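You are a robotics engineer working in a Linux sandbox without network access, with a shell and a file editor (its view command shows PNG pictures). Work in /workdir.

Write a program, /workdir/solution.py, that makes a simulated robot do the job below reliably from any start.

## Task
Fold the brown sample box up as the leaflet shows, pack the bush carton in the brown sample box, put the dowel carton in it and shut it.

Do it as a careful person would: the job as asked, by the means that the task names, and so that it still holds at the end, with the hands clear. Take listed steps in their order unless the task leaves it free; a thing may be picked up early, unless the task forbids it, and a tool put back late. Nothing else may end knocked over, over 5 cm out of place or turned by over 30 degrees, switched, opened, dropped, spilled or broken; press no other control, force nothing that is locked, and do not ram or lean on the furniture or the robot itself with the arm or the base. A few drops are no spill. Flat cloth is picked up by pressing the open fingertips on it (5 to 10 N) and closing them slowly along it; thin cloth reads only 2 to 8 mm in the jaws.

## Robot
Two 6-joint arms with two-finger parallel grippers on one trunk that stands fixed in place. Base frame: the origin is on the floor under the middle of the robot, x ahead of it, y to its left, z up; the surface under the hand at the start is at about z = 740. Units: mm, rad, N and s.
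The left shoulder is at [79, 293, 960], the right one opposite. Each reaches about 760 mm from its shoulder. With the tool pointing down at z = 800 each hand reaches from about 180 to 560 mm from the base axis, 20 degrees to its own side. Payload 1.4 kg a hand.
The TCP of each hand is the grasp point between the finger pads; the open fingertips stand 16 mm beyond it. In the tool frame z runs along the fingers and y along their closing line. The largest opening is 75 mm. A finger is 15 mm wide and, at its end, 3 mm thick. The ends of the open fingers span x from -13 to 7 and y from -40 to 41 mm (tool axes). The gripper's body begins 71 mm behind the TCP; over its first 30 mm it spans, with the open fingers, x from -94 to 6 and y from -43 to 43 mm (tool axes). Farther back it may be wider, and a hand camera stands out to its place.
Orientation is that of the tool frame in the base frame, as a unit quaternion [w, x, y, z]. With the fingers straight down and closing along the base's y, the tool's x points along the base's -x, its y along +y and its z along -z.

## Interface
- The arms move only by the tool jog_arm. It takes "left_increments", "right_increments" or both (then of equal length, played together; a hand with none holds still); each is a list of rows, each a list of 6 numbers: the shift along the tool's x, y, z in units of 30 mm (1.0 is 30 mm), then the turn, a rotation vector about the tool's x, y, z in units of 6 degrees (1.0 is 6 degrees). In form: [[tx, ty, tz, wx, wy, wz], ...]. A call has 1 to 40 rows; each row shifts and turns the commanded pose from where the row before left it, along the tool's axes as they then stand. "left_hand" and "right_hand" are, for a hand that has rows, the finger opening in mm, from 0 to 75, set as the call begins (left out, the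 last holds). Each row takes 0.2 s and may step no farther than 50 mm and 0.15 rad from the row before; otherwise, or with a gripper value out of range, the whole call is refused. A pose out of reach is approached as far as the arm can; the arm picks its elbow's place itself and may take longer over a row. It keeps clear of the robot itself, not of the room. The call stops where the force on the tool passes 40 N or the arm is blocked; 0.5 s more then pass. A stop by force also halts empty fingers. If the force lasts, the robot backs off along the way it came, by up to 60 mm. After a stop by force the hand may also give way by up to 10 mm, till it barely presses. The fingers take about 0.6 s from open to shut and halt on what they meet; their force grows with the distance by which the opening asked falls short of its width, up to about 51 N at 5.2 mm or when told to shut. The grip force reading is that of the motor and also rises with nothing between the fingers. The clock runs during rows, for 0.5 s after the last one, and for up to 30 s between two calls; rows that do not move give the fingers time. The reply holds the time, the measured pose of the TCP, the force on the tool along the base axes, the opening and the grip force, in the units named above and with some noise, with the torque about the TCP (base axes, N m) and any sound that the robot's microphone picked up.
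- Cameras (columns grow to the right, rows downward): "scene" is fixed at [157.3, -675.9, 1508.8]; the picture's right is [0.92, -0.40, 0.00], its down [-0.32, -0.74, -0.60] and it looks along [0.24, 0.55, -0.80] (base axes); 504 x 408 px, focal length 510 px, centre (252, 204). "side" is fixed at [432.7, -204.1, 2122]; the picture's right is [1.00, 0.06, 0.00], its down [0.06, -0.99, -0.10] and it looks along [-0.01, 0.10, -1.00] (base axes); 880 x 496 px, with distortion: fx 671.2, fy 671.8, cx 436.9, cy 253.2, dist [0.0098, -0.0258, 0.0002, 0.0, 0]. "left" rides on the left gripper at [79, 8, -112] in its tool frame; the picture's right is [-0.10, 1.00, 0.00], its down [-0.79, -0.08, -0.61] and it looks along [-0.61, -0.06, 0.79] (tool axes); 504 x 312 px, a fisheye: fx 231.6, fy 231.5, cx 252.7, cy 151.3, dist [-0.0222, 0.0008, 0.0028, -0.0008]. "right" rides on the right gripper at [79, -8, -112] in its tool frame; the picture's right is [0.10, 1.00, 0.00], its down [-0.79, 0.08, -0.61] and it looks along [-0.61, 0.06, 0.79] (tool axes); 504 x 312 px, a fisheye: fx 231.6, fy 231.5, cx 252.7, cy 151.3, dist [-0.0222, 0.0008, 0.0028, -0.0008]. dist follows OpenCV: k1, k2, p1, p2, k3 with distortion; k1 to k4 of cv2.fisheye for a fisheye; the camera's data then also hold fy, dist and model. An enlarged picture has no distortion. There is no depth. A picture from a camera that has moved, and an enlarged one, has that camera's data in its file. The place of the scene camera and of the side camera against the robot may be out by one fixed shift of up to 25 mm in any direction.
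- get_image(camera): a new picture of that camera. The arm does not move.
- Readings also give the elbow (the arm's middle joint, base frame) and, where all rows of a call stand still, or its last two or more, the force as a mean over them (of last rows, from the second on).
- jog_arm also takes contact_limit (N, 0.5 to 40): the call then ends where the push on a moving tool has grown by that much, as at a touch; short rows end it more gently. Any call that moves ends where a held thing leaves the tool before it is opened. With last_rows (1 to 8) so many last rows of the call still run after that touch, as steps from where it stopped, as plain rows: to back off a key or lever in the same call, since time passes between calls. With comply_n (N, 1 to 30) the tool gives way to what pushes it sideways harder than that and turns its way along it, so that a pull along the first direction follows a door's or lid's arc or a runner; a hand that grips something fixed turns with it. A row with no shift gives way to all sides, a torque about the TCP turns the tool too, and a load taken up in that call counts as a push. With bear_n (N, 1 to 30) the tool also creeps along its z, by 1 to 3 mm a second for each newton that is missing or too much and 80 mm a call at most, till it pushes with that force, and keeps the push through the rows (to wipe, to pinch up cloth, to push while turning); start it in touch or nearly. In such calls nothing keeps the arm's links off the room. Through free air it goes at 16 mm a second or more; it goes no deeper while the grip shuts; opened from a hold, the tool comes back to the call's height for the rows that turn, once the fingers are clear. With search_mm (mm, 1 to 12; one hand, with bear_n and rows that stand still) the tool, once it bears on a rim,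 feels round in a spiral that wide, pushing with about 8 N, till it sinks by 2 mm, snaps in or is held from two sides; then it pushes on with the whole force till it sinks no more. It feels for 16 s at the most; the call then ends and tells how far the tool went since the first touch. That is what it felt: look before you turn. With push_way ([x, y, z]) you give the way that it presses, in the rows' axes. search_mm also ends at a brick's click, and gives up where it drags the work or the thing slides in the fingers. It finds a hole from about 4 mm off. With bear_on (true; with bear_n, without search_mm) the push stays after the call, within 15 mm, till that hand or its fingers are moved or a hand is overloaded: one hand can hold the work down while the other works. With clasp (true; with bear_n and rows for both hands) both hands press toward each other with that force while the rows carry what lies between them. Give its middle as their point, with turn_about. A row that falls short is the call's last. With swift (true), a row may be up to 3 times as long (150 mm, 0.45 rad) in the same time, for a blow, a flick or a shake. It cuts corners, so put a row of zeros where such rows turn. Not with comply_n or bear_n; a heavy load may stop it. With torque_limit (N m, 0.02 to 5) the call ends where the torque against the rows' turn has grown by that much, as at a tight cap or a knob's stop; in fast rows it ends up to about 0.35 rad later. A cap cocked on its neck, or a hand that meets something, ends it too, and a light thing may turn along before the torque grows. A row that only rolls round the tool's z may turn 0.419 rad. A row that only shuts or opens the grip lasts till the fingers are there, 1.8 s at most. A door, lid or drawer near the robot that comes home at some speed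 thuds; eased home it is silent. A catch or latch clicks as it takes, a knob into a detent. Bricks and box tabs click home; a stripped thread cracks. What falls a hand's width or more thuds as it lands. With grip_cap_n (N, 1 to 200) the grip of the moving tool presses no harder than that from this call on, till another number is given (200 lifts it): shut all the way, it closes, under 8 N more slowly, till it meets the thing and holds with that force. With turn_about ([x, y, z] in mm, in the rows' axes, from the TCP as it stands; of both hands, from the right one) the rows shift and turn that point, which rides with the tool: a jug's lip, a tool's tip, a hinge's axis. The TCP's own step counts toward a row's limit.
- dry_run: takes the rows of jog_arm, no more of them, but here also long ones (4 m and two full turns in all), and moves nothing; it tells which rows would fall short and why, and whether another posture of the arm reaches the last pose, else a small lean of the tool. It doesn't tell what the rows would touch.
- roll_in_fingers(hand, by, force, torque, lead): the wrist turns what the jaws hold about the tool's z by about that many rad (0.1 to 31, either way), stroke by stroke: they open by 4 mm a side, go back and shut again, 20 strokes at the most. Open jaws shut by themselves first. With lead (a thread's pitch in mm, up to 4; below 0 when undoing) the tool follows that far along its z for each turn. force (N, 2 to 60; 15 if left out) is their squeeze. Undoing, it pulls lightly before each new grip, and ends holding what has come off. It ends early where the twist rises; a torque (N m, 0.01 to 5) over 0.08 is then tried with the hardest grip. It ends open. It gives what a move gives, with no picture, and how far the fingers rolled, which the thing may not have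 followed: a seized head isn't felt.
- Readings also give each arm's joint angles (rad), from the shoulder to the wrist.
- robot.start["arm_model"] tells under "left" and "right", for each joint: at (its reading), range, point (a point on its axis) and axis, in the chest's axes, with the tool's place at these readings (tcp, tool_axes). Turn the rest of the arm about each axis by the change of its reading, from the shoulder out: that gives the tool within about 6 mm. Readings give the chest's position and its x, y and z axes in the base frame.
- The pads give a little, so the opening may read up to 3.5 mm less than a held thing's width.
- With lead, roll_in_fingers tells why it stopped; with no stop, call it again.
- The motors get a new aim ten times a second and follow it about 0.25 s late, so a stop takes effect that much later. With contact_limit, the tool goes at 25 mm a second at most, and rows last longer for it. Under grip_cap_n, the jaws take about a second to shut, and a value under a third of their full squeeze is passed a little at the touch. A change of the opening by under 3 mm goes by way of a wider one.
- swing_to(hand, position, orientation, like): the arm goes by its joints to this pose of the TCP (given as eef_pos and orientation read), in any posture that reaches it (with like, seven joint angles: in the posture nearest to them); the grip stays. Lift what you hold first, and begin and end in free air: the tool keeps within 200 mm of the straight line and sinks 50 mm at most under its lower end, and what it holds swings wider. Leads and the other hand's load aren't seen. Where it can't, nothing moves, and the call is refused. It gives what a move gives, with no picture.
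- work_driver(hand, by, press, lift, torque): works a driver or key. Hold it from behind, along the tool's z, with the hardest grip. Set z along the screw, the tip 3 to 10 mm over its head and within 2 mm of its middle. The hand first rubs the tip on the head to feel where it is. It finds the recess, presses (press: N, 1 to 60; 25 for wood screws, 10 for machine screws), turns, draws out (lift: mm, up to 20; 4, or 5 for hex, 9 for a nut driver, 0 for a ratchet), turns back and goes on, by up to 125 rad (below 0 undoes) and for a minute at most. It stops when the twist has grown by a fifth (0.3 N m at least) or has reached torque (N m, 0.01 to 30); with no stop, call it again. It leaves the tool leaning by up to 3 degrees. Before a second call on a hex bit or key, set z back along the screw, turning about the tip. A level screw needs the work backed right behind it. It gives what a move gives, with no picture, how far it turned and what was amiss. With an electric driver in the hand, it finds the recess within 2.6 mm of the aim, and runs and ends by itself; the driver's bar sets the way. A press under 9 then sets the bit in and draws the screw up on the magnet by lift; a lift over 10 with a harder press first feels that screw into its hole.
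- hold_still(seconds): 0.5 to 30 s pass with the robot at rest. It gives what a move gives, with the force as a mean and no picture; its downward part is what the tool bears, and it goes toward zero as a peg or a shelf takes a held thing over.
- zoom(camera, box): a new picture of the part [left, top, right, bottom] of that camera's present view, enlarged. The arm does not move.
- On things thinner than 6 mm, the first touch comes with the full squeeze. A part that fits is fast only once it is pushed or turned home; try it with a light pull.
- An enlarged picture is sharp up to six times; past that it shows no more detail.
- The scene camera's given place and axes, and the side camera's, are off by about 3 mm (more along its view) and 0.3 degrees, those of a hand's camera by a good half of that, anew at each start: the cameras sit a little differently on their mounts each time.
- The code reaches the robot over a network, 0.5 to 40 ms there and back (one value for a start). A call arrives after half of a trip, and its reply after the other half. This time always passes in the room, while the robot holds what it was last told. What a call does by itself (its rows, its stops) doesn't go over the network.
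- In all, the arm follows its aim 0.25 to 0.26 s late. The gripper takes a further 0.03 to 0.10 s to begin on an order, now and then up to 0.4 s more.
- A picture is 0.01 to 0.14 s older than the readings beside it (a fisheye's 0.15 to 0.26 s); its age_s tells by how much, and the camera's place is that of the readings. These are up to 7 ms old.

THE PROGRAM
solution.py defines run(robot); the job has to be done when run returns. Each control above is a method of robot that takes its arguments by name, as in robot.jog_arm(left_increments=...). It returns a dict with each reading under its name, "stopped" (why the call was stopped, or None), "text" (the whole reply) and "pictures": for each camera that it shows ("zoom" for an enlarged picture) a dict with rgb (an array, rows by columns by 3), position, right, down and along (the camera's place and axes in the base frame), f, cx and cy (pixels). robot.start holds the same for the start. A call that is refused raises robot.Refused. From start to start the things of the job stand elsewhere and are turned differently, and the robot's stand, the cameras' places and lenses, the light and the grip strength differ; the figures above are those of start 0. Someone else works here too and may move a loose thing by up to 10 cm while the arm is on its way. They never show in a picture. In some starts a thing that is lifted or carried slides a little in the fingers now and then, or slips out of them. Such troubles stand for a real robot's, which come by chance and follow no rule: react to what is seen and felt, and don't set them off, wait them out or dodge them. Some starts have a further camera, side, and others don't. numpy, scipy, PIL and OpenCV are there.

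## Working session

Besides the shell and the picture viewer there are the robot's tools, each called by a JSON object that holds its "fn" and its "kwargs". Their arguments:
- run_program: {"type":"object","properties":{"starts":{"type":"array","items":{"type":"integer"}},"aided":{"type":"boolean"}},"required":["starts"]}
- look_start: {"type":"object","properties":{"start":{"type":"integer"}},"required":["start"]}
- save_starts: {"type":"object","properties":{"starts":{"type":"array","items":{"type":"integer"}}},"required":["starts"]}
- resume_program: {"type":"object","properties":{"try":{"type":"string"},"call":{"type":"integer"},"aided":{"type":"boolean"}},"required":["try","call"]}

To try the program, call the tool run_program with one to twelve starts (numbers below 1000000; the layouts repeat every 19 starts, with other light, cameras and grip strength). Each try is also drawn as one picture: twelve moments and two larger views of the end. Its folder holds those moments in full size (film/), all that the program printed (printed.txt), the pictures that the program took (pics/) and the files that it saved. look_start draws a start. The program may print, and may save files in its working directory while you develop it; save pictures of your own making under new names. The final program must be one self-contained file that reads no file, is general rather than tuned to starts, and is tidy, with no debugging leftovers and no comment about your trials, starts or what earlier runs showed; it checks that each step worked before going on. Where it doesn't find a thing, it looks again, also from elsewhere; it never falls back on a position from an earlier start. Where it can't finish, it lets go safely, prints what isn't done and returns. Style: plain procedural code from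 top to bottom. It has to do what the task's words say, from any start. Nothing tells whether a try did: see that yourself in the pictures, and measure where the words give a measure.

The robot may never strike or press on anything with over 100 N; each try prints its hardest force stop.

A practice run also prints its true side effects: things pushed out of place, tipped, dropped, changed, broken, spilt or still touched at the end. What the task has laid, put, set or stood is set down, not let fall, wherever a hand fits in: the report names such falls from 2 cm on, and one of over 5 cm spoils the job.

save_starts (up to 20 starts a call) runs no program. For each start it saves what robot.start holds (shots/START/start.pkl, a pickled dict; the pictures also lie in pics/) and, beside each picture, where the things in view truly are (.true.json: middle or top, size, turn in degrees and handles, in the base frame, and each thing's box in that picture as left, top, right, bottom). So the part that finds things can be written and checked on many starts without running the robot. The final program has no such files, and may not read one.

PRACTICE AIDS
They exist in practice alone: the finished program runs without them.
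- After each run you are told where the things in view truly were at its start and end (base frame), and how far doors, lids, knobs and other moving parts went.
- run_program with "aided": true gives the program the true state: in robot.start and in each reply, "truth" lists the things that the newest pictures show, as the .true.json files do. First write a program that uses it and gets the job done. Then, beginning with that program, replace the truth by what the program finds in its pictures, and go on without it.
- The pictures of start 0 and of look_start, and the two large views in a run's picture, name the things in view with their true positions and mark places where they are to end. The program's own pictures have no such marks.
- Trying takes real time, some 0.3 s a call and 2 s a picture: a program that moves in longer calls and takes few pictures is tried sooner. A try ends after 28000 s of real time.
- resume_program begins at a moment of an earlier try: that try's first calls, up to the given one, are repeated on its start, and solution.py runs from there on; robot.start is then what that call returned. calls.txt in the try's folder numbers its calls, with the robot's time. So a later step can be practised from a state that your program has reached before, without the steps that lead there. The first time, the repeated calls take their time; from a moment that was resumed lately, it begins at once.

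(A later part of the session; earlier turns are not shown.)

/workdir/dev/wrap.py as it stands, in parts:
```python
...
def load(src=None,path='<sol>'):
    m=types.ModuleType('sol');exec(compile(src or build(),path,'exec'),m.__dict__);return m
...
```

```bash
cd /workdir/dev; cat parts/c_setup.py
```

```text
# ---------------------------------------------------------------- getting ready

# Views of the whole table, the left hand's mirrored for the right: x, y, z, turn, pitch, roll.
SURVEY = ((290, 200, 990, 0, 0, 0), (290, 200, 990, 0, -30, 0), (350, 170, 900, 45, -10, 20))
SURVEY_MORE = ((330, 330, 990, 0, -15, -10), (300, 150, 980, -30, 15, 0), (380, 200, 960, 25, -20, 0))
# Views of the blank at its first station, for both hands alike: x, z, turn, pitch, roll.
CLOSE_VIEWS = ((300, 880, 0, -5, 0), (310, 830, 50, -15, 0), (350, 815, 45, 10, -22), (370, 810, 0, -35, 0),
               (350, 815, -50, 10, 22), (310, 830, -45, -15, -10))
# Places of the box (x, y, yaw) that keep the work within reach and clear of the robot and the leaflet.
FAR_SIDE_STATION = (335, -35, 180)
NEAR_SIDE_STATION = (392, -25, 175)
FRONT_STATION = (362, -25, 177)
NEAR_WING_STATION = (392, -25, 178)
LID_STATION = (372, -8, 177)
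PARKING_Y = 250


def rest(*hands):
    """Out of the other hand's way."""
    travel({hand: pose(facing(180), (280, 330, 930) if hand == 'left' else (280, -380, 990)) for hand in hands})


def retreat():
    """Let go of the box and draw both hands back, the higher one first. A carton stays in the fingers."""
    for hand in sorted(HANDS, key=lambda hand: -read_pose(hand)[2, 3]):
        for drawn_back in (50, 0):
            restart(hand)
            T, aside = S.goal[hand][0], pose(p=(0, 30 if hand == 'left' else -30, 0))
            try:
                if T[2, 3] > TABLE + 150:
                    move({hand: aside @ T}, slack=100)
                    break
                if reading(hand, 'width') > 1.2 and not holding(hand):
                    fingers(hand, max(reading(hand, 'width'), 60), FULL_GRIP)
                T = T @ pose(p=(0, 0, -drawn_back))
                move({hand: [T, raised(T, 30), aside @ raised(T, 110 - drawn_back)]}, slack=100)
                break
            except RuntimeError as trouble:
                print(f'could not draw back: {trouble}')
                restart(hand)


def attempt(action, *arguments):
    """Do something; if the robot stops or cannot reach, draw back and return False."""
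    try:
        outcome = action(*arguments)
        return outcome is None or bool(outcome)
    except (RuntimeError, ValueError, S.robot.Refused) as trouble:
        print(f'{action.__name__}: {trouble}')
        retreat()
        return False


def survey(x, y, z, turn, pitch, roll):
    z = max(z, 1000) if S.angles['back'] > 10 else z
    travel({hand: pose(facing(180 - s * turn, pitch, s * roll), (x, s * y, z)) for hand, s in zip(HANDS, (1, -1))},
           {hand: 75 for hand in HANDS}, still=1)
    return [snap(hand) for hand in HANDS]


def sightings(views, place):
    found = [(view, *sighting(view, search(view, place, {}, 70, (0, -6, 6)))) for view in views]
    return [(view, camera, weights) for view, camera, weights, count in found
            if count > 70 and agreement(view, inv(camera), {}) > 0.8]


def find_blank():
    """Find the flat blank, choose the hands' parts, and calibrate the arms on it for a first time."""
    for view_pose in SURVEY + SURVEY_MORE:
        found = []
        for view in survey(*view_pose):
            for yaw in (0, 180):
                place = search(view, np.array([400, 0, yaw]), {}, 450, range(-90, 90, 5))
                found.append((sighting(view, place)[2], *place))
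        count, x, y, yaw = max(found)
        if count > 150:
            break
    else:
        return False
    if np.cos(np.radians(yaw)) > 0:
        load_arms(-1)
        y, yaw = -y, 180 - yaw
    place = np.array([x, y, yaw % 360])
    views = [view for view_pose in SURVEY for view in survey(*view_pose)]
    S.sets = [(place, sightings(views, place))]
    S.place = calibrate(S.sets)
    S.cartons = {name: seen_from_afar(views, name) for name in CARTONS}
    return True


def seen_from_afar(views, name):
    for misfit in (0.015, 0.05):
        for view in views:
            place = find_carton(view, name, np.array([450, 100 * S.side]), 420, misfit)
            if place is not None:
                return place
    return None


def seek_carton(name):
    """Look for a carton all over the table."""
    for view_pose in SURVEY + SURVEY_MORE:
        place = seen_from_afar(survey(*view_pose), name)
        if place is not None:
            S.cartons[name] = place
            return
    raise RuntimeError(f'the {name} carton is not to be seen')


def over_carton(place, way, height):
    azimuth, pitch = way
    return on_table(*place) @ at(facing(azimuth, pitch), (0, 0, height))


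def way_to_carry(hand, places, pitches):
    """How to hold a carton so that the hand reaches all of these places, and the margin."""
    return choose(hand, lambda *way: [over_carton(place, way, z) for place in places for z in (3, 75)],
                  [(azimuth, pitch) for pitch in pitches for azimuth in (0, 180)], 3, alone=True)


def way_to_press(hand, points, force, ways=None):
    """The lean and twist with which the fingertips can press on all of these points, and the margin."""
    def path(*way):
        poses = [leaning(hand, p, *way) for p in points]
        return [waypoint for T in poses for waypoint in (push(T, (0, 0, -force)), raised(T, 65))]
    return choose(hand, path, ways or product((15, 0, 30, -15, 40, 50, 60), (0, 75, -75)), alone=True)


def see_carton(hand, name, hover):
    """Look at the carton from this pose; if it is not there, look all over. True if it lay where expected."""
    expected, second = S.cartons[name], hover @ pose(spin(y=12), (-20, 0, -50))
    for T in (hover, second if margin(hand, second, alone=True) > 0 else raised(hover, 15)):
        travel({hand: T}, {hand: 75}, still=1)
        place = find_carton(snap(hand), name, expected, 170, 0.015)
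        if place is not None:
            break
    else:
        seek_carton(name)
        return False
    place[2] += 180 * round((expected[2] - place[2]) / 180)
    S.cartons[name] = place
    return np.linalg.norm((place - expected)[:2]) < 25 and abs((place - expected)[2]) < 20


def slide(goals, ways, force, steps):
    """Press closed fingertips on things and slide them; goals(t) gives each hand's point for t from 0 to 1."""
    def tips(t):
        return {hand: leaning(hand, point, *ways[hand]) for hand, point in goals(t).items()}
    down = np.array([0, 0, -force])
    travel({hand: raised(T, 55) for hand, T in tips(0).items()}, {hand: 0 for hand in ways})
    move({hand: [raised(T, 6), push(T, down)] for hand, T in tips(0).items()}, step=12)
    landing = {hand: apply(where(hand), TIP) - point for hand, point in goals(0).items()}
    for times in (np.arange(1, steps + 1) / steps, (1, 1), (1, 1)):
        left = {hand: (point + landing[hand] - apply(where(hand), TIP)) * (1, 1, 0) for hand, point in goals(1).items()}
        if max(map(np.linalg.norm, left.values())) < 4:
            break
        move({hand: [push(tips(t)[hand], down + 0.4 * force * d / max(np.linalg.norm(d), 6)) for t in times]
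              for hand, d in left.items()}, step=50)
    move({hand: [push(T, down / 3), raised(T, 15), raised(T, 70)] for hand, T in tips(1).items()})


def slide_carton(hand, name, shift):
    p, shift = np.r_[S.cartons[name][:2], TABLE + 16], np.r_[shift, 0]
    way, spare = way_to_press(hand, [p, p + shift], 5)
    if spare < -5:
        seek_carton(name)
        raise RuntimeError(f'the {name} carton is out of reach')
    if see_carton(hand, name, raised(leaning(hand, p, *way), 60)):
        p[:2] = S.cartons[name][:2]
        slide(lambda t: {hand: p + t * shift}, {hand: way}, 5, int(np.linalg.norm(shift) / 14) + 2)
        S.cartons[name][:2] += shift[:2]


def bring_in_reach(hand, name):
    """Slide a carton toward the hand's shoulder, or outward if it lies too near the robot."""
    p = S.cartons[name][:2]
    inward = (S.arm[hand].points[0][:2] - p) * max(0.05, 1 - 420 / span(hand, (*p, 0)))
    slide_carton(hand, name, inward if p[0] > 300 else (340 - p[0], 0))


def holding(hand):
    """Whether a carton that was taken up is still in the fingers."""
    if S.held[hand] and abs(reading(hand, 'width') - CARTONS[S.held[hand]][1] + 1) > 4:
        S.held[hand] = None
    return bool(S.held[hand])


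def pick(hand, name, way, floor=0):
    """Take the carton up from where it lies. False if it had moved or is not in the fingers.
    If something kept a finger from getting down beside it, it is slid along for the next try."""
    if not see_carton(hand, name, over_carton(S.cartons[name], way, 75)):
        return False
    place, width = S.cartons[name], CARTONS[name][1]
    room = 16 if floor else 30
    move({hand: [over_carton(place, way, 65), over_carton(place, way, 30),
                 push(over_carton(place, way, floor + 2), (0, 0, -2))]}, {hand: width + room}, step=18)
    z = apply(where(hand), TIP)[2] - TABLE
    move({hand: over_carton(place, way, min(z, floor + 6) + 3)}, {hand: width - 9}, step=2, still=3)
    S.held[hand], S.taken = name, (way, floor)
    if holding(hand):
        move({hand: over_carton(place, way, 85 if floor else 30)}, step=12)
    if not holding(hand):
        move({hand: over_carton(place, way, 85)}, {hand: width + room})
        if z > 7 and not floor:
            along = on_table(*place)[:2, 0]
            slide_carton(hand, name, along * np.copysign(60, along @ ((400, PARKING_Y) - place[:2])))
    return holding(hand)


def set_down(hand, name, place, way, floor=0):
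    """Lower the held carton until it bears on what is under it, and let go."""
    low = over_carton(place, way, floor + 4)
    move({hand: [raised(low, 10), push(low, (0, 0, -2))]}, step=12)
    if apply(where(hand), TIP)[2] > TABLE + floor + 17:
        raise RuntimeError(f'the {name} carton does not go down')
    move({hand: raised(low, 1)}, {hand: CARTONS[name][1] + 14}, still=1)
    S.held[hand], S.cartons[name] = None, np.array(place, float)
    move({hand: raised(low, 85)})


def parked(place):
    """Clear of the blank at all of its stations, and in the left hand's easy reach."""
    half = 43 * abs(np.sin(np.radians(place[2]))) + 24 * abs(np.cos(np.radians(place[2])))
    return place[1] - half > max(PARKING_Y, blank_top()) - 32 and place[0] > 280 and span('left', (*place[:2], 0)) < 450


def blank_top():
    """A carton at this y or beyond is clear of the blank as it now lies."""
    corners = np.concatenate([outline for *_, outline in PANELS.values()])
    return apply(on_table(*S.place), np.c_[corners, np.zeros(len(corners))])[:, 1].max() + 55


def move_carton(name):
    """One step toward the parking place. A carton on the right is first put where the left hand gets at it."""
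    place, other = S.cartons[name], S.cartons['dowel' if name == 'bush' else 'bush']
    hand = 'left' if place[1] > -60 else 'right'
    slots = [(x, max(PARKING_Y, blank_top()), 0) for x in range(310, 490, 10)] if hand == 'left' else [(285, -15, 90)]
    slot = max(slots, key=lambda slot: min(np.linalg.norm(slot[:2] - other[:2]), 110))
    options = [(way_to_carry(hand, (place, goal), (0, -12, 12)), goal) for goal in (slot, np.add(slot, (0, 0, 180)))]
    (way, spare), slot = max(options, key=lambda option: (min(option[0][1], 3), -abs(option[0][0][1])))
    rest(OTHER[hand])
    if spare < 0:
        bring_in_reach(hand, name)
    elif holding(hand) or pick(hand, name, way):
        travel({hand: over_carton(slot, way, 45)})
        if holding(hand):
            set_down(hand, name, slot, way)
        else:
            seek_carton(name)


def park_cartons():
    """Bring both cartons out of the blank's way, to where the left hand can pack them later."""
    for _ in range(14):
        for name in CARTONS:
            if S.cartons[name] is None and not attempt(seek_carton, name):
                return False
        waiting = [name for name, place in S.cartons.items() if not parked(place)]
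        if not waiting:
            return True
        attempt(move_carton, min(waiting, key=lambda name: S.cartons[name][0]))
    return False


def drag(station):
    """Slide the blank toward a station with both hands, aiming beyond it since the fingertips creep on the card.
    Where one hand cannot get at it, the other brings it nearer first."""
    beyond = np.clip(0.3 * (station - S.place), (-15, -25, -4), (15, 25, 4))
    start, goal = on_table(*S.place), on_table(*station + beyond)

    def best(hand, spots, end):
        options = [(*way_to_press(hand, [apply(box, spot) for box in (start, end)], 8), spot) for spot in spots]
        return max(options, key=lambda option: (min(option[1], 3), -max(abs(option[0][0]), 30)))
    plans = {'left': best('left', [(0, -115, 2), (0, -165, 2), (-55, -115, 2)], goal),
             'right': best('right', [(0, 230, 2), (0, 180, 2), (-55, 180, 2)], goal)}
    for hand, (way, spare, _) in plans.items():
        if spare < 0 or way[0] > 40:
            goal = on_table(station[0] + 20, station[1] - (80 if hand == 'left' else -10), S.place[2])
            plans = {OTHER[hand]: best(OTHER[hand], [(0, 50, 2), (0, 0, 2), (0, 100, 2)], goal)}
            rest(hand)
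            break

    def goals(t):
        box = on_table(*S.place + t * (place_of(goal) - S.place))
        return {hand: apply(box, spot) for hand, (_, _, spot) in plans.items()}
    longest = max(np.linalg.norm(goals(1)[hand] - goals(0)[hand]) for hand in plans)
    slide(goals, {hand: plan[0] for hand, plan in plans.items()}, 8, int(longest / 13) + 2)
    S.place = place_of(goal)


def overlook(*unsure):
    """Find the box from high above, with one hand or the other."""
    for hand, y, pitch in (('right', -70, -5), ('left', 120, -5), ('right', -200, -20), ('left', 30, -20)):
        rest(OTHER[hand])
        p = (np.clip(S.place[0] - 50, 270, 380), y, 1000 if S.angles['back'] > 10 else 950)
        travel({hand: pose(facing(homeward(hand, p), pitch), p)}, None if holding(hand) else {hand: 75}, still=1)
        if look(hand, *unsure):
            return
    raise RuntimeError('the box is not to be seen')


def glance(hand, T, unsure):
    travel({hand: T}, {hand: 75}, still=1)
    return look(hand, *unsure)


def find_box(hand, T, *unsure):
    """Look at the box from this pose; where that fails, from high above."""
    if not attempt(glance, hand, T, unsure):
        overlook(*unsure)
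        rest(OTHER[hand])


def crease_frame(name):
    """On a crease, with x across it toward the panel's edge and z up."""
    parent, point, (ax, ay), _ = PANELS[name]
    frame = pose(spin(z=np.degrees(np.arctan2(ax, -ay))), (*point, 0))
    return on_table(*S.place) @ panel_frames(S.angles)[parent] @ frame


def inner_tip(way, opening):
    lean, _, camera = way
    return np.array([5 if lean > 0 else -8 if lean < 0 else 0, -camera * opening / 2, 16])


def astride(crease, way, roll, opening, x, z, press=0, share=1, shove=0):
    """Fingers closing across a crease and rolled inward, the inner tip at (x, z); share is its part of the press.
    A way is the tool's lean toward its camera, its place along the crease, and the side its camera is on."""
    lean, along, camera = way
    tip = inner_tip(way, opening)
    T = crease @ at(spin(y=-roll) @ facing(90 * camera, -lean), (x, along, z), tip)
    return push(T, crease[:3, :3] @ (-shove, 0, -press), tip * (1, share, 1))


def carry(station):
    """Pinch a standing side and slide the box to a station. False if the fingers missed the side."""
    shift = on_table(*station) @ inv(on_table(*S.place))

    def pinch(name, way, z, moved=np.eye(4)):
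        tilt = 90 - S.angles[name]
        return astride(moved @ crease_frame(name), way, -tilt, 0, 28 * np.tan(np.radians(tilt)), z)

    def path(*option):
        return [pinch(*option, z, moved) for moved in (np.eye(4), shift) for z in (30, 90)]
    options = [(name, (lean, along, camera)) for lean in (0, 15, -15, 30, -30) for name in SIDES
               if S.angles[name] > 65 for along, camera in ((-25, 1), (-25, -1), (25, 1), (25, -1))]
    plans = {hand: choose(hand, path, options, alone=True) for hand in ('right', 'left')}
    hand = max(plans, key=lambda hand: min(plans[hand][1], 5))
    option = plans[hand][0]
    rest(OTHER[hand])
    travel({hand: pinch(*option, 90)[0]}, {hand: 52})
    move({hand: pinch(*option, 30)}, step=18)
    fingers(hand, 0, 20)
    pinched = reading(hand, 'width') > 0.8
    if pinched:
        move({hand: pinch(*option, 30, shift)}, step=10, turn=2.5, still=1)
        S.place = np.array(station, float)
    fingers(hand, 45 if pinched else 0, FULL_GRIP)
    move({hand: raised(S.goal[hand][0], 60)})
    return pinched


def near_station(station, shift, turn):
    return np.linalg.norm((S.place - station)[:2]) < shift and abs(S.place[2] - station[2]) < turn


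def bring_to(station, shift=12, turn=3):
    for _ in range(5):
        if near_station(station, shift, turn):
            return True
        moved = attempt(carry if S.angles['far side'] > 65 else drag, station)
        attempt(overlook, *(() if moved else SIDES))
    return near_station(station, shift, turn)


def lay_out_blank():
    """Slide the blank in front of the robot, and calibrate the arms on it from close by."""
    if not (attempt(overlook) and bring_to(FAR_SIDE_STATION, 18, 5)):
        return False
    views = []
    for x, z, turn, pitch, roll in CLOSE_VIEWS:
        places = {'left': (x, 100, z), 'right': (x, -215, z)}
        travel({hand: pose(facing(homeward(hand, p) + turn, pitch, roll), p) for hand, p in places.items()},
               {hand: 75 for hand in HANDS}, still=1)
        views += [snap(hand) for hand in HANDS]
    found = sightings(views, S.place)
    if min(sum(view.hand == hand for view, *_ in found) for hand in HANDS) < 3:
        return False
    S.place = calibrate(S.sets + [(S.place, found)])
    return True
```

```bash
cd /workdir/dev; cat parts/d_fold.py
```

```text
# ---------------------------------------------------------------- folding
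# A crease that is held at an angle springs back to about 0.63 * (angle - 10), so each panel is folded too far.

# Panels that are raised from the table. name: (hand, width, places along the crease and sides for the camera)
CREASES = {'far side': ('right', 55.3, ((-30, 1), (-30, -1), (-10, 1), (-10, -1))),
           'near side': ('right', 55.3, ((40, 1), (40, -1), (55, 1), (55, -1))),
           'inner': ('left', 53.7, ((20, 1), (-20, -1), (0, 1), (0, -1))),
           'far wing': ('right', 47.2, ((-220, 1), (-220, -1))),
           'near wing': ('right', 47.2, ((220, 1), (220, -1))),
           'flap': ('right', 46.7, ((35, 1), (-35, -1)))}
# The left hand's way across the front wall's crease; the lean lets the gripper's body bear on the wall.
FRONT_WAY = (-22, 48, 1)


def springs_back_to(angle):
    return 0.63 * (angle - 10)


def needed_for(rest_angle):
    return rest_angle / 0.63 + 10


def fingertips(hand, crease, way):
    """(x, z) of the inner and of the outer fingertip in the crease's frame."""
    width = reading(hand, 'width')
    return apply(inv(crease) @ where(hand), [inner_tip(way, width), inner_tip(way, -width)])[:, ::2]


def way_across(name, stances, leans=(0, 15, 25, -15)):
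    """The tool's lean, its place along the crease and the camera's side, such that these stances are reached."""
    hand, _, places = CREASES[name]
    crease = crease_frame(name)
    return choose(hand, lambda *way: [astride(crease, way, *stance) for stance in stances],
                  [(lean, *place) for lean in leans for place in places])


def lift(name, leans):
    """Squeeze the panel between its edge and a fingertip anchored at the crease, and roll it up about that tip.
    The crease is stiffest at about 15 degrees; there the hand presses hardest, shoves inward and tightens."""
    hand, width, _ = CREASES[name]
    way, _ = way_across(name, [(42, 50, 0, 0, 7), (0, 63, 0, 75), (0, 60, 0, 0, 18), (25, 50, 0, 0, 11)], leans)
    crease, angle = crease_frame(name), S.angles[name]
    extent = width * np.cos(np.radians(angle))

    def stance(*numbers):
        return astride(crease, way, *numbers)

    def both_down(x, z, press=0, share=0):
        return stance(-np.degrees(2.5 / extent), extent + 9, x, z, press, share)
    travel({hand: stance(0, extent + 9, -4, 75)[0]}, {hand: extent + 9})
    move({hand: both_down(-4, 9)}, step=15, still=1)
    trim(hand)
    move({hand: [both_down(-4, 3), both_down(-4, 2, 4)]}, step=3)
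    x, z = fingertips(hand, crease, way)[0]
    move({hand: both_down(x, z, 17, 0.6)})
    for opening in extent + 1 - 3.2 * np.arange(4):
        fingers(hand, opening)
        if reading(hand, 'gripper_force') > 4:
            break
    x = fingertips(hand, crease, way)[0, 0]
    for roll, press, shove, squeeze in ((0, 20, 1, 0), (6, 20, 4, 12), (14, 20, 4, 12), (25, 17.5, 3, 11),
                                        (33, 14, 2, 9), (42, 11, 1, 6)):
        if reading(hand, 'gripper_force') < squeeze:
            opening, x = opening - 3.2, x + 1
        move({hand: stance(roll, opening + 2, x, z, press, 1, shove)}, {hand: opening}, turn=3.5)
        reached = roll + np.degrees(np.arccos(min(1, (reading(hand, 'width') + 2) / width))) - 6
        slipped = angle < 15 and roll > 10 and reading(hand, 'gripper_force') < 1.5
        if slipped or reached > 78:
            break
    if not slipped:
        wait(3)
    x = fingertips(hand, crease, way)[0, 0]
    move({hand: stance(roll, 70, x - 5, 2.5, 4)}, {hand: 70}, still=1)
    S.bias[hand] = np.zeros(6)
    move({hand: [stance(roll, 70, x - 5, 8), stance(0.7 * roll, 70, x - 13, 20), stance(0, 70, x - 17, 80)]})
    S.angles[name] = max(angle, springs_back_to(reached))


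def bend(name, most):
    """Pinch the half-raised panel upright, and roll it on over the crease as far as the arm can."""
    hand, width, _ = CREASES[name]
    crease, extent = crease_frame(name), width * np.cos(np.radians(S.angles[name]))

    def pinch(roll, depth, press=0):
        return roll, 0, -depth * np.sin(np.radians(roll)), 1.5 + depth * np.cos(np.radians(roll)), press
    for roll in most - np.arange(0, 20, 5):
        way, spare = way_across(name, [pinch(roll, 17, 6), (0, 0, extent / 2, 80), pinch(0, 15, 2),
                                       pinch(roll / 2, 16, 3)])
        if spare > -8:
            break

    def stance(*numbers):
        return astride(crease, way, *numbers)
    travel({hand: stance(0, 0, extent / 2 + 1, 82)[0]}, {hand: extent + 22})
    move({hand: stance(0, 0, extent / 2 + 1, 16.5)}, step=15)
    move({hand: stance(*pinch(0, 15, 2))}, {hand: 0}, 15, step=5, still=4)
    move({hand: [stance(*pinch(roll / 2, 16, 3)), stance(*pinch(roll, 17, 6))]}, {hand: 0}, 25, turn=4.5)
    wait(7)
    S.angles[name] = max(S.angles[name], springs_back_to(85 + roll))
    back = min(S.angles[name] - 87, -3)
    move({hand: stance(*pinch(max(back, -15), 16, 1))}, turn=6)
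    fingers(hand, 45 - back, FULL_GRIP)
    move({hand: stance(0, 0, -back / 2, 85)})


def flatten(name, angle):
    """Anchor one fingertip well inside a standing panel, and close the other finger down on it."""
    hand, width, _ = CREASES[name]
    crease, x = crease_frame(name), -width - 8
    way, _ = way_across(name, [(8, 75, x, 80), (8, 75, x, 2, 12), (30, 60, x, 2, 12)])

    def stance(*numbers):
        return astride(crease, way, *numbers)
    travel({hand: stance(6, 75, x + 12, 80)[0]}, {hand: 75})
    move({hand: [stance(6, 75, x + 12, 30), stance(8, 75, x, 10), stance(8, 75, x, 2, 12)]}, step=15)
    for roll, opening in ((10, width + 18), (13, width + 13), (21, width + 9)):
        move({hand: stance(roll, opening, x - 2, 2, 12)}, {hand: opening}, turn=4.5)
    for opening in (width + 5, width - 5, 35, 30, 25, 21, 17, 13):
        move({hand: stance(30, opening, x - 3, 2, 12)}, {hand: opening}, turn=4.5)
        inner, outer = fingertips(hand, crease, way)
        if np.degrees(np.arctan2(outer[1] - inner[1] + 3, outer[0])) > angle - 2:
            break
    wait(7)
    S.angles[name] = max(S.angles[name], springs_back_to(angle))
    for opening in (opening + 12, opening / 2 + 43, 75):
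        move({hand: stance(30, opening, x + 2, 2, 8)}, {hand: opening})
    move({hand: [stance(15, 75, x + 5, 8), stance(6, 75, x + 14, 30), stance(0, 75, x + 16, 85)]}, step=15)


def inspect(name):
    """Look at a panel from the side on which its edge stands out against the table."""
    hand = CREASES[name][0]
    stance = (0, 0, 45 if S.angles[name] < 55 else -35, 90)
    way, _ = way_across(name, [stance, (0, 60, 0, 0, 14)])
    find_box(hand, astride(crease_frame(name), way, *stance)[0], name)


def raise_panel(name, station, wanted, roll=0, least=None):
    """Work on a panel until it rests at the wanted angle, or at the least where flattening gains no more.
    roll is how far the hand may lie over."""
    rest(OTHER[CREASES[name][0]])
    aim, leans, smooth = 90, (0, 15, -15, 25), True
    for _ in range(24):
        if not attempt(inspect, name):
            continue
        angle = S.angles[name]
        if angle >= wanted:
            return True
        if not near_station(station, 20 if smooth else 12, 5):
            bring_to(station)
            rest(OTHER[CREASES[name][0]])
            smooth = True
        elif angle < 30 or not roll:
            smooth = attempt(lift, name, leans)
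            leans = leans if S.angles[name] > angle + 8 else leans[1:] + leans[:1]
        elif angle < 66:
            smooth = attempt(bend, name, roll)
        else:
            smooth = attempt(flatten, name, needed_for(aim))
            aim, wanted = min(aim + 2, 96), max(wanted - 1.5, least)
    return False


def fold_sides():
    return (raise_panel('far side', FAR_SIDE_STATION, 82, 55, 77) and bring_to(NEAR_SIDE_STATION)
            and raise_panel('near side', NEAR_SIDE_STATION, 82, 45, 77))


def hold_down(hand, T, force):
    """Press the blank on the table with the closed fingertips."""
    travel({hand: raised(T, 70)}, {hand: 0})
    move({hand: [raised(T, 8), push(T, (0, 0, -force))]}, step=20)


def lift_off(hand):
    T = S.goal[hand][0]
    move({hand: [raised(T, 4), raised(T, 70)]})


def fold_ear(hand, name, angle):
    """Fork the ear from above and twist it round its upright crease."""
    side = PANELS[name][0]
    outward, end = np.sign(PANELS[name][3].mean(0))
    box, start, standing = on_table(*S.place), S.angles[name], S.angles[side]

    def fork(way, ear, wall=85, up=0):
        camera, pitch = way
        x, z = np.array([0, end * camera, 0]), np.array([-outward, 0, 0])
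        R = spin(x=end * max(0, 20 - ear)) @ spin(z=outward * end * pitch) @ np.array([x, np.cross(z, x), z]).T
        frame = box @ panel_frames({side: wall, name: ear})[name]
        return raised(frame @ at(R, (outward * 120.8, end * (116.8 + 1.5 * camera), 1.5)), up)

    def path(*way):
        return [fork(way, start, standing, 64)] + [fork(way, a) for a in np.linspace(start, angle, 6)]
    way, _ = choose(hand, path, [(-1, 0), (1, 20), (-1, 15), (1, 30), (-1, -15), (1, 10), (-1, 30), (1, 40)])
    travel({hand: fork(way, start, standing, 64)}, {hand: 36})
    move({hand: fork(way, start, standing)}, step=20)
    fingers(hand, 4)
    move({hand: [fork(way, a) for a in np.linspace(start + 10, angle, 10)]})
    wait(7)
    S.angles[name] = springs_back_to(angle)
    move({hand: [fork(way, a) for a in np.linspace(angle - 10, S.angles[name], 5)]}, {hand: 12})
    fingers(hand, 20)
    move({hand: fork(way, S.angles[name], up=64)})


def look_along(hand, y, *unsure):
    """Look at the box from over its middle line, from the hand's own end."""
    find_box(hand, on_table(*S.place) @ at(facing(90 if hand == 'right' else -90), (0, y, 105)), *unsure)


def fold_ear_pair(end, hand, spot, angle):
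    """Fold both ears at one end, while the other hand holds the blank at a spot near its other end."""
    holder, names = OTHER[hand], [f'near {end} ear', f'far {end} ear']

    def fold(name):
        p = apply(on_table(*S.place), spot)
        way, _ = way_to_press(holder, [p], 12, product((32, 22), (0, 35, -35)))
        hold_down(holder, leaning(holder, p, *way), 12)
        fold_ear(hand, name, angle)
        lift_off(holder)
    rest(holder)
    for _ in range(7):
        if not attempt(look_along, hand, -110 * np.sign(spot[1]), *names, *SIDES):
            continue
        waiting = [name for name in names if S.angles[name] < 65]
        if not waiting:
            return True
        if near_station(FRONT_STATION, 20, 5):
            attempt(fold, waiting[0])
        else:
            bring_to(FRONT_STATION)
    return False


def fold_ears():
    """The inner wall gets its first crease in between, while the front ears are still out of the way."""
    return (bring_to(FRONT_STATION) and fold_ear_pair('back', 'right', (0, -170, 2), 155)
            and raise_panel('inner', FRONT_STATION, 26) and fold_ear_pair('front', 'left', (0, 220, 2), 140))


def at_front(*numbers):
    return astride(crease_frame('front'), FRONT_WAY, *numbers)


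def sweep_front():
    """Raise the front wall: first by the inner wall that stands up at its end, then from underneath."""
    def sweep(*spots):
        move({'left': [at_front(roll, 0, x, z, 0, 1, shove) for roll, x, z, shove in spots]}, step=12)
    sweep((-30, 132, 7, 0), (-32, 106, 7, 0), (-42, 98, 6, 0), (-42, 78, 6, 1), (-42, 68, 30, 1), (-40, 50, 52, 1),
          (-38, 33, 58, 1.5))
    wait(4)
    sweep((-42, 70, 50, 0), (-42, 90, 25, 0), (-42, 85, 7, 0), (-42, 60, 7, 0), (-42, 46, 24, 1), (-40, 31, 38, 1),
          (-34, 14, 43, 1.5), (-28, 2, 43, 2))
    wait(6)


def cage_front():
    """Fork the front wall and fold the inner wall down over the ears. False if it got away.
    It takes two strokes: a fresh crease would pull the front wall inward and so swing the ears into its way."""
    def fork(roll):
        return at_front(-roll, 43, 8.5 - roll / 8 - 43 * np.cos(np.radians(roll)), 42 + 43 * np.sin(np.radians(roll)))
    move({'left': [at_front(-24, 0, 3, 60, 0, 1, 1), at_front(-20, 0, 0, 73, 0, 1, 1), at_front(-15, 0, -14, 80)]},
         step=10)
    move({'left': at_front(-15, 60, -14, 80)}, {'left': 60}, step=10, still=1)
    move({'left': at_front(-45, 60, -17, 80)}, turn=5)
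    move({'left': fork(50)}, {'left': 43}, step=4)
    move({'left': [fork(roll) for roll in (36, 24, 12, 0)]}, turn=4)
    wait(6)
    move({'left': [fork(roll) for roll in (12, 24, 40)]}, turn=4, still=2)
    move({'left': [fork(roll) for roll in (24, 12, 0)]}, turn=4)
    for press in (4, 8, 12, 16):
        move({'left': at_front(0, 43, -37, 24, press)}, step=8, still=1)
        x, z = fingertips('left', crease_frame('front'), FRONT_WAY)[0]
        if x > -26 or z < 43:
            break
    return x < -26 and z < 54


def lock_front():
    """Squeeze the two walls together, and rock the tabs into their slots with the gripper's body on the wall."""
    def bear(force, roll=0):
        return push(at_front(roll, 10, -8.5, 15)[0], (0, 0, -force), (-90, 0, -71))
    for opening in (33, 30, 27, 27, 27):
        move({'left': at_front(0, 10, -8.5, 13, 4)}, {'left': 0}, step=8, still=4)
        if not 12 < reading('left', 'width') < 32:
            break
        move({'left': at_front(0, opening, 3 - opening, 12, 4)}, {'left': opening}, step=8, still=2)
    heard = ''
    for _ in range(3 if 6 < reading('left', 'width') < 12 else 0):
        move({'left': bear(0)}, {'left': 7.5}, still=3)
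        move({'left': bear(20)}, still=4)
        for roll in (4, -3, 6, -3, 0):
            move({'left': bear(20, roll)}, turn=3, still=2)
            heard += S.reply['text']
        move({'left': bear(20)}, {'left': 16}, still=4)
        heard += S.reply['text']
        move({'left': bear(0)})
        heard += S.reply['text']
        if heard.count('click') >= 2:
            return True
    return False


def roll_front():
    """Roll the front wall over the ears while the right hand holds the floor down. True if both tabs clicked."""
    travel({'left': at_front(-30, 0, 137, 70)[0]}, {'left': 0})
    hold_down('right', on_table(*S.place) @ at(facing(90, -42), (0, 45, 2)), 14)
    sweep_front()
    caged = cage_front()
    locked = caged and lock_front()
    move({'left': at_front(0, 60, -45, 14 if caged else 60)}, {'left': 60}, still=2)
    move({'left': at_front(-15, 60, -45, 100)})
    lift_off('right')
    return locked


def fold_front():
    for _ in range(4):
        if bring_to(FRONT_STATION, 20, 5) and attempt(roll_front):
            S.angles.update({'near side': 89, 'far side': 89, 'near front ear': 90, 'far front ear': 90,
                             'front': 90, 'top': 80, 'inner': 100})
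        else:
            S.angles.update(front=50, top=2, inner=48)
        rest('right')
        if attempt(look_along, 'left', -110, 'front') and S.angles['front'] > 82:
            return True
    return False


def crease_lid():
    """The lid's wings and flap can only be creased while the lid lies on the table."""
    return (raise_panel('far wing', FRONT_STATION, 86.5, 60, 85) and bring_to(NEAR_WING_STATION)
            and raise_panel('near wing', NEAR_WING_STATION, 86.5, 46, 85) and bring_to(LID_STATION, 20, 5)
            and raise_panel('flap', LID_STATION, 38))
```

```bash
cd /workdir/dev; cat parts/e_shut.py parts/z_run.py; cat wrap.py; cat full.py
```

```text
# ---------------------------------------------------------------- packing and shutting

def poke(y, z, roll, offset, force=(0, 0)):
    """Over the box's middle line, the hand rolled toward the front. The point that lies offset mm toward the front
    from between the fingertips is at (y, z), and exerts the force along y and z."""
    box, tip = on_table(*S.place), (0, offset, 16)
    return push(box @ at(facing(0, 0, roll), (0, y, z), tip), box[:3, :3] @ (0, *force), tip)


def left_tip(offset):
    """(y, z) of that point of the left hand."""
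    return apply(inv(on_table(*S.place)) @ where('left'), (0, offset, 16))[1:]


def behind_lid(back, lid, lean=45, out=115):
    """Closed fingertips on the lid's outside, so far out from its crease, with the hinges at these angles."""
    return poke(*apply(panel_frames({'back': back, 'lid': lid})['lid'], (0, 131.7 + out, 0))[1:], -lean, 3)


def on_flap(back, lid, flap):
    """(y, z) of the spot on the flap's outside on which a fingertip pushes."""
    return apply(panel_frames({'back': back, 'lid': lid, 'flap': flap})['flap'], (0, 274.8 + 27, 0))[1:]


def see_box(*unsure):
    """Look at the folded box from over its front, with the left hand."""
    rest('right')
    find_box('left', poke(-110, 125, 15, 0)[0], *unsure)


def lift_lid():
    """Hold the floor down, pinch the flap, and lift the lid by it till the back wall's crease has given way."""
    start, flap = S.angles['back'], S.angles['flap']

    def pinch(back, out=22):
        frame = panel_frames({'back': back, 'flap': flap})['flap']
        return poke(*apply(frame, (0, 274.8 + out, 1.5))[1:], back + flap - 90, 0)
    travel({'right': pinch(start, 85)[0]}, {'right': 28})
    hold_down('left', poke(15, 2, 20, 0)[0], 14)
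    move({'right': pinch(start)}, step=12)
    fingers('right', 0, 20)
    if reading('right', 'width') > 1:
        move({'right': [pinch(back) for back in np.linspace(start + 8, 56, 6)]}, step=15)
        wait(3)
        S.angles['back'] = springs_back_to(42)
        move({'right': [pinch(40), pinch(30), pinch(S.angles['back'])]}, step=15)
    fingers('right', 30, FULL_GRIP)
    move({'right': pinch(S.angles['back'], 85)})
    lift_off('left')


def push_back_up():
    """Hold the floor down, slip the other hand under the lid, and push the back wall upright."""
    travel({'right': poke(335, 110, -45, 3)[0]}, {'right': 0})
    hold_down('left', poke(-10, 2, 20, 0)[0], 14)
    move({'right': [poke(320, 30, -45, 3), poke(255, 25, -45, 3)]}, step=20)
    rising = [behind_lid(back, 0, 45, 125 if back < 50 else 115) for back in range(25, 80, 10)]
    move({'right': rising + [behind_lid(85, 0, 40), behind_lid(90, 12, 35)]}, step=15)
    wait(7)
    move({'right': [behind_lid(back, 0) for back in (80, 70, 60, 50, 40)] + [poke(290, 110, -45, 3)]})
    lift_off('left')
    S.angles['back'] = springs_back_to(80)


def raise_back():
    for _ in range(8):
        if not attempt(see_box, 'back'):
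            continue
        if S.angles['back'] > 33:
            return True
        if near_station(LID_STATION, 22, 6):
            attempt(push_back_up if S.angles['back'] > 10 else lift_lid)
        else:
            bring_to(LID_STATION)
    return False


def slot_in_box(x, y=-2):
    return place_of(on_table(*S.place) @ pose(spin(z=90), (x, y, 0)))


def reach_in_box(name):
    """How far the carton reaches toward the box's walls; 1 where it would begin to hinder the wings or the flap."""
    corners = (np.indices((2, 2, 1)).reshape(3, -1).T - (0.5, 0.5, 0)) * CARTONS[name]
    corners = apply(inv(on_table(*S.place)) @ on_table(*S.cartons[name]), corners)
    return abs((corners[:, :2] - (0, 6)) / (81, 65)).max()


def put_in(name, x):
    """Take a carton up, look at the box once more, and set the carton down in it, x from its middle."""
    rest('right')
    if not holding('left'):
        options = [(way_to_carry('left', (S.cartons[name], slot_in_box(x) + (0, 0, turn)), (0, -8, 8)), turn)
                   for turn in (0, 180)]
        (way, spare), turn = max(options, key=lambda option: (min(option[0][1], 3), -abs(option[0][0][1])))
        if spare < 0:
            if near_station(LID_STATION, 10, 4):
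                move_carton(name)
            else:
                bring_to(LID_STATION, 10, 4)
            return False
        S.carry = way, np.array([0, 0, turn])
        if not pick('left', name, way, 3 if reach_in_box(name) < 1.3 else 0):
            return False
    way, turn = S.carry
    move({'left': raised(S.goal['left'][0], TABLE + 100 - S.goal['left'][0][2, 3])})
    travel({'left': over_carton(slot_in_box(x, -45) + turn, way, 100)}, still=1)
    if holding('left') and not look('left'):
        overlook()
        rest('right')
    travel({'left': over_carton(slot_in_box(x) + turn, way, 80)})
    if not holding('left'):
        seek_carton(name)
        return False
    set_down('left', name, slot_in_box(x) + turn, way, 3)
    return see_carton('left', name, S.goal['left'][0]) and reach_in_box(name) < 1


def pack(name, x):
    for _ in range(8):
        if attempt(put_in, name, x):
            return True
    return False


def pack_bush():
    return pack('bush', -35)


def pack_dowel():
    return pack('dowel', 35)


def swing_lid():
    """The left hand keeps the box from sliding while the right pushes the lid more than half shut, and holds it."""
    back, lid = S.angles['back'], S.angles['lid']
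    travel({'right': poke(300, 130, -45, 3)[0], 'left': poke(-110, 70, 50, 0)[0]}, {hand: 0 for hand in HANDS})
    move({'left': [poke(-92, 50, 50, 0), poke(-80, 49, 50, 0)]}, step=10)
    move({'right': [behind_lid(a, lid) for a in np.linspace(back - 15, 85, 6)] + [behind_lid(90, max(12, lid), 35)]
          + [behind_lid(90, a, 40 - a / 4, 100) for a in (25, 40) if a > lid] + [behind_lid(90, 55, 26, 100)]}, step=15)
    move({'left': [poke(-150, 60, 50, 0), poke(-140, 170, 25, 22.5)], 'right': behind_lid(90, 55, 45, 85)})
    S.angles.update(back=90, lid=54)


def stand_behind():
    """Anchor the right fingertips on the table behind the back wall. The box will come to rest against them."""
    travel({'right': poke(70, 150, -45, 3)[0]}, {'right': 0})
    travel({'right': poke(99, 90, -18, 0)[0]})
    move({'right': poke(86, 14, -18, 0)}, step=15, still=1)
    trim('right')
    move({'right': [poke(82, 6, -18, 0), poke(82, 1, -18, 0, (0, -14))]}, step=5)
    box = on_table(*S.place)
    S.place = place_of(box @ pose(p=(0, apply(inv(box) @ where('right'), TIP)[1] - 82, 0)))


def fold_flap_in(start):
    """Push the flap toward the lid's crease till it points behind the front wall, and lower it there.
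    It is folded no farther than it must be, since only its spring will keep the lid shut."""
    for lid, flap in ((62, start + 10), (63, 74), (64, 86), (67, 97), (72, 104), (76, 106), (80, 102)):
        p = on_flap(85, lid, flap)
        y, z = ((81.3, 56.5) - p) / np.linalg.norm((81.3, 56.5) - p)
        force = 0.075 * max(0, flap - start)
        move({'left': poke(*p, 25, 22.5, (force * y + z, force * z - y))}, step=8)
        if np.linalg.norm(left_tip(22.5) - p) > 22:
            raise RuntimeError('the lid does not go down')
        trim('left', 0.8)


def tuck_lid():
    """One left fingertip folds the flap in behind the front wall; the other then presses the lid down."""
    if S.angles['back'] < 75 or S.angles['lid'] < 45:
        swing_lid()
    travel({'left': poke(-140, 170, 25, 22.5)[0]}, {'left': 45}, still=1)
    if not look('left', 'lid', 'flap') or S.angles['lid'] < 44:
        raise RuntimeError('the lid has not swung over')
    back, lid, flap = S.angles['back'], S.angles['lid'], np.clip(S.angles['flap'], 30, 62)
    move({'left': poke(*on_flap(back, lid, flap) + (-3, 15), 25, 22.5)})
    move({'left': poke(*on_flap(back, lid + 3, flap + 7), 25, 22.5, (0, -1.5))}, step=8)
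    stand_behind()
    fold_flap_in(flap)
    S.bias['left'] = np.zeros(6)
    move({'left': poke(-19, 79, 11, -22.5, (1, -3))}, step=5, turn=3.5)
    move({'left': poke(-20, 77, 8, -37.5, (0, -3))}, {'left': 75}, step=6)
    move({'left': [poke(-23, 68, 3, -37.5, (0, -4)), poke(-26, 57, 0, -37.5, (0, -8))]}, step=6, turn=3.5)
    if left_tip(-37.5)[1] > 68:
        raise RuntimeError('the flap does not go in')
    wait(10)
    S.bias['right'] = np.zeros(6)
    move({'right': [poke(83, 6, -18, 0), poke(110, 70, -22, 0)]})
    move({'left': [poke(-26, 58, 0, -37.5, (0, -2)), poke(-26, 66, 0, -37.5)]}, step=3)
    move({'left': poke(-30, 130, 4, -37.5)}, step=15)
    S.angles.update(back=90, lid=91, flap=88)


def press_lid():
    hold_down('left', poke(-45, 57, 0, 0)[0], 6)
    wait(8)
    lift_off('left')
    S.angles.update(back=90, lid=91)


def shut_box():
    for _ in range(9):
        if not attempt(see_box, 'lid', 'back', 'flap', 'lid'):
            continue
        ajar = 180 - S.angles['back'] - S.angles['lid']
        if S.angles['back'] > 80 and ajar < 6:
            return True
        if S.angles['back'] > 80 and ajar < 14:
            attempt(press_lid)
        elif near_station(LID_STATION, 55, 12):
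            attempt(tuck_lid)
        else:
            bring_to(LID_STATION)
    return False
# ---------------------------------------------------------------- the job

STEPS = ((find_blank, 'find the flat box'),
         (park_cartons, 'move the cartons out of the way'),
         (lay_out_blank, 'lay the flat box out'),
         (fold_sides, 'raise the sides'),
         (fold_ears, 'fold the ears in'),
         (fold_front, 'roll the front wall over and lock it'),
         (crease_lid, 'crease the wings and the flap'),
         (raise_back, 'raise the back wall'),
         (pack_bush, 'pack the bush carton'),
         (pack_dowel, 'pack the dowel carton'),
         (shut_box, 'shut the lid'))


def begin(robot):
    S.robot, S.reply, S.start = robot, robot.start, {key: robot.start[key] for key in ('arm_model', 'chest position')}
    S.grey, S.angles, S.held = {}, dict.fromkeys(PANELS, 0), dict.fromkeys(HANDS)
    load_arms(1)


def put_back(hand):
    """Set a carton that is still in the fingers down where it was taken from."""
    name, way, floor = S.held[hand], *S.taken
    travel({hand: over_carton(S.cartons[name], way, 85)})
    set_down(hand, name, S.cartons[name], way, floor)


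def run(robot):
    begin(robot)
    for number, (step, _) in enumerate(STEPS):
        if not attempt(step):
            print('Not done:', '; '.join(words for _, words in STEPS[number:]))
            break
    else:
        print('The box is folded, packed and shut.')
    for hand in HANDS:
        if holding(hand):
            attempt(put_back, hand)
        attempt(rest, hand)
"""development wrapper: logs calls, pictures and state; not part of the final program"""
import sys,glob,copy,pickle,time,types,traceback,os
import numpy as np
np.set_printoptions(suppress=True,linewidth=220)
def build():
    src='\n\n'.join(open(f).read().rstrip('\n')+'\n' for f in sorted(glob.glob('/workdir/dev/parts/*.py')))
    return src
def load(src=None,path='<sol>'):
    m=types.ModuleType('sol');exec(compile(src or build(),path,'exec'),m.__dict__);return m
NAMES={'right side':'near side','left side':'far side','right front ear':'near front ear','left front ear':'far front ear','right back ear':'near back ear','left back ear':'far back ear','front wall':'front','wall top':'top','inner wall':'inner','back wall':'back','lid':'lid','right lid wing':'near wing','left lid wing':'far wing','lid flap':'flap'}
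def truth(t,side=1):
    """(place, angles, cartons, tilt) in the virtual world"""
    if not t: return None,{},{},0
    d={e['name']:e for e in t};ang={};P=[];Q=[]
    for k,n in NAMES.items():
        e=d.get('brown sample box '+k)
        if e is None: continue
        if side<0: n=n.replace('near','@').replace('far','near').replace('@','far')
        ang[n]=e['now']
        p={'near side':(91.5,0),'far side':(-91.5,0),'front':(0,-76.5),'back':(0,76.5)}.get(n)
        if p: P.append(p);Q.append(np.array(e['pivot'][:2])*(1,side))
    b=d.get('brown sample box');place=None
    if b: P.append((0,0));Q.append(np.array(b['centre'][:2])*(1,side))
    if len(P)>1:
        P=np.array(P)@[1,1j];Q=np.array(Q)@[1,1j]
        y=np.angle(((Q-Q.mean())*np.conj(P-P.mean())).sum());c=Q.mean()-P.mean()*np.exp(1j*y)
        place=np.array([c.real,c.imag,np.degrees(y)%360])
    cart={n:np.array([e['centre'][0],side*e['centre'][1],side*e['yaw'],e['centre'][2],e.get('tilt',0)]) for n in ('bush','dowel') for e in [d.get(n+' carton')] if e}
    return place,ang,cart,(b or {}).get('tilt',0)
class Proxy:
    def __init__(s,robot,sol,n=0):
        s.r=robot;s.sol=sol;s.n=n;s.start=robot.start;s.Refused=robot.Refused;s.hist={};s.log=[];s.pics=[];s.marks={};s.truth=robot.start.get('truth');s.t=robot.start.get('time_s',0);s.tag=''
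    def state(s): return {k:(v if k in('start','arm','sets') else copy.deepcopy(v)) for k,v in vars(s.sol.S).items() if k not in('robot','reply')}
    def __getattr__(s,name):
        def call(**a):
            S=s.sol.S;s.hist[s.n]=s.state()
            r=getattr(s.r,name)(**a);s.n+=1;s.t=r.get('time_s',s.t);s.truth=r.get('truth',s.truth)
            st=[f.name for f in traceback.extract_stack()[:-1] if f.filename.endswith('sol.py')]
            e=dict(n=s.n,name=name,args={k:(v if not k.endswith('ments') else len(v)) for k,v in a.items()},r={k:v for k,v in r.items() if k!='pictures'},stack=st,tag=s.tag)
            s.log.append(e)
            for k,p in r.get('pictures',{}).items(): s.pics.append(dict(n=s.n,cam=a.get('camera'),pic=p,stack=st))
            extra=[l for l in r['text'].split('\n') if l and not l.startswith(('left_','right_','time_s','chest','left joints','right joints','stops so far','truth'))]
            if extra and name!='get_image' and name!='zoom' and 'left the tool' not in extra[0]: print(f'  [{s.n}] {st[-4:-2]}',' | '.join(extra)[:170])
            return r
        return call
    def save(s):
        s.hist[s.n]=s.state()
        pickle.dump(dict(hist=s.hist,log=s.log,pics=s.pics,marks=s.marks),open('dev.pkl','wb'))
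def folder(run): return glob.glob(f'/workdir/runs/{run:03d}_*')[0]
def data(run): return pickle.load(open(folder(run)+'/dev.pkl','rb'))
def setup(robot):
    src=build();path=os.path.abspath('sol.py');open(path,'w').write(src);sol=load(src,path)
    return sol,Proxy(robot,sol)
def say(*a): print(*a,file=open('notes.txt','a'))
def instrument(m,P):
    """print what the program believes beside the truth"""
    S=m.S;look=m.look;choose=m.choose
    def short(n): return ''.join(w[0] for w in n.split()[:-1])+n.split()[-1][:4]
    def tr(): return truth(P.truth,S.side)
    def lk(h,*u):
        t=time.time();ok=look(h,*u);p,a,c,tilt=tr()
        d='' if p is None else ' d'+str(((S.place-p+180)%360-180).round(1))
        say(f'{P.n} t{P.t:.0f} look {h[0]}',ok if not ok else '',S.place.round().astype(int),d,' '.join(f"{short(n)} {S.angles[n]:.0f}/{a.get(n,float('nan')):.0f}" for n in m.PANELS if n in u or (n in a and abs(a[n]-S.angles[n])>4)),f'tilt{tilt}'*(tilt>1))
        return ok
    m.look=lk
    sc=m.see_carton
    def see(h,name,hover):
        ok=sc(h,name,hover);c=tr()[2].get(name);p=S.cartons[name]
        say(f'{P.n} t{P.t:.0f} carton',name,h[0],ok,p.round().astype(int),'' if c is None else ((p-c[:3]+90)%180-90).round(1));return ok
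    m.see_carton=see
    def ch(h,path,options,*a,**k):
        r=choose(h,path,options,*a,**k);who=traceback.extract_stack()[-2].name
        if not who.startswith('way_to') and (r[1]<5 or P.verbose): say('  choose',who,h[0],r[0],round(r[1]))
        return r
    m.choose=ch;P.verbose=False
class Abort(Exception): pass
def job(robot,steps,resume=None,extra=None,fails=2):
    """steps: names of step functions (or (name,args)); resume: (run, step name or call number)"""
    m,P=setup(robot);S=m.S;t0=time.time();instrument(m,P);m.P=P
    try:
        if resume:
            d=data(resume[0],robot) ;n=d['marks'].get(resume[1],resume[1]);vars(S).update(copy.deepcopy(d['hist'][n] if n not in d.get('at',{}) else d['at'][n]))
            S.robot=P;S.reply=robot.start;P.n=n;P.hist={k:v for k,v in d['hist'].items() if k<=n};P.marks={k:v for k,v in d['marks'].items() if v<=n}
        else: m.begin(P)
        if extra: extra(m,P)
        rt=m.retreat;cnt=[0]
        def retreat():
            cnt[0]+=1
            if cnt[0]>fails: raise Abort()
            rt()
        m.retreat=retreat
        for name in steps:
            P.marks[name]=P.n
            ok=name(m,P) if callable(name) else m.attempt(getattr(m,name))
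            if callable(name): del P.marks[name]
            p,a,c,_=truth(P.truth,S.side)
            print(f"== {getattr(name,'__name__',name)} {ok} call {P.n} t{P.t:.0f}",'' if p is None else p.round().astype(int))
            if ok is False: break
        print('wall',round(time.time()-t0),' '.join(f'{k}:{v:.0f}' for k,v in truth(P.truth,S.side)[1].items()))
    except Abort: print('ABORT',P.n)
    finally: P.save()
def data(run,robot=None):
    fs=glob.glob(f'/workdir/runs/{run:03d}_*') if isinstance(run,int) else glob.glob(f'/workdir/runs/{run}')
    if len(fs)>1: fs=[f for f in fs if f.split('_')[-1]==os.getcwd().split('_')[-1]]
    return pickle.load(open(fs[0]+'/dev.pkl','rb'))
import sys; sys.path.insert(0,'/workdir/dev')
import wrap
def run(robot):
    wrap.job(robot,['find_blank','park_cartons','lay_out_blank','fold_sides','fold_ears','fold_front','crease_lid','raise_back','pack_bush','pack_dowel','shut_box'],fails=12)
```

```bash
cd /workdir/dev; python3 - <<'E'
import pickle,numpy as np
np.set_printoptions(suppress=True,linewidth=220,precision=2)
d=pickle.load(open('/workdir/runs/086_start55/dev.pkl','rb'))
L={e['n']:e for e in d['log']}
for n in list(range(198,240)):
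    e=L[n];r=e['r']
    print(n,e['name'],e['stack'][-4:-1] if e['name']!='jog_arm' else [s for s in e['stack'] if s not in('attempt','move','play','call')][-3:],{k[:6]:v for k,v in e['args'].items()},round(r['time_s'],2),np.array(r['right_eef_pos']),np.array(r['right_joint angles'])[[0,1,3,4,5,6]],(r['stopped'] or '')[:50])
for p in d['pics']:
    if p['n']<240: print(p['n'],p['cam'],p['pic'].get('age_s'),np.array(p['pic']['position']))
E
```

```text
198 jog_arm ['raise_panel', 'rest', 'travel'] {'left_i': 1} 384.5 [341.8 -51.4 950.6] [0.73 0.41 1.44 1.12 1.59 0.02] 
199 jog_arm ['find_box', 'glance', 'travel'] {'right_': 75.0, 'grip_c': 200} 387.2 [287.3 -23.6 850.4] [ 0.96  0.46  1.77  0.79  1.6  -0.53] Traceback (most recent call last):
  File "<stdin>", line 7, in <module>
KeyError: 'time_s'
```

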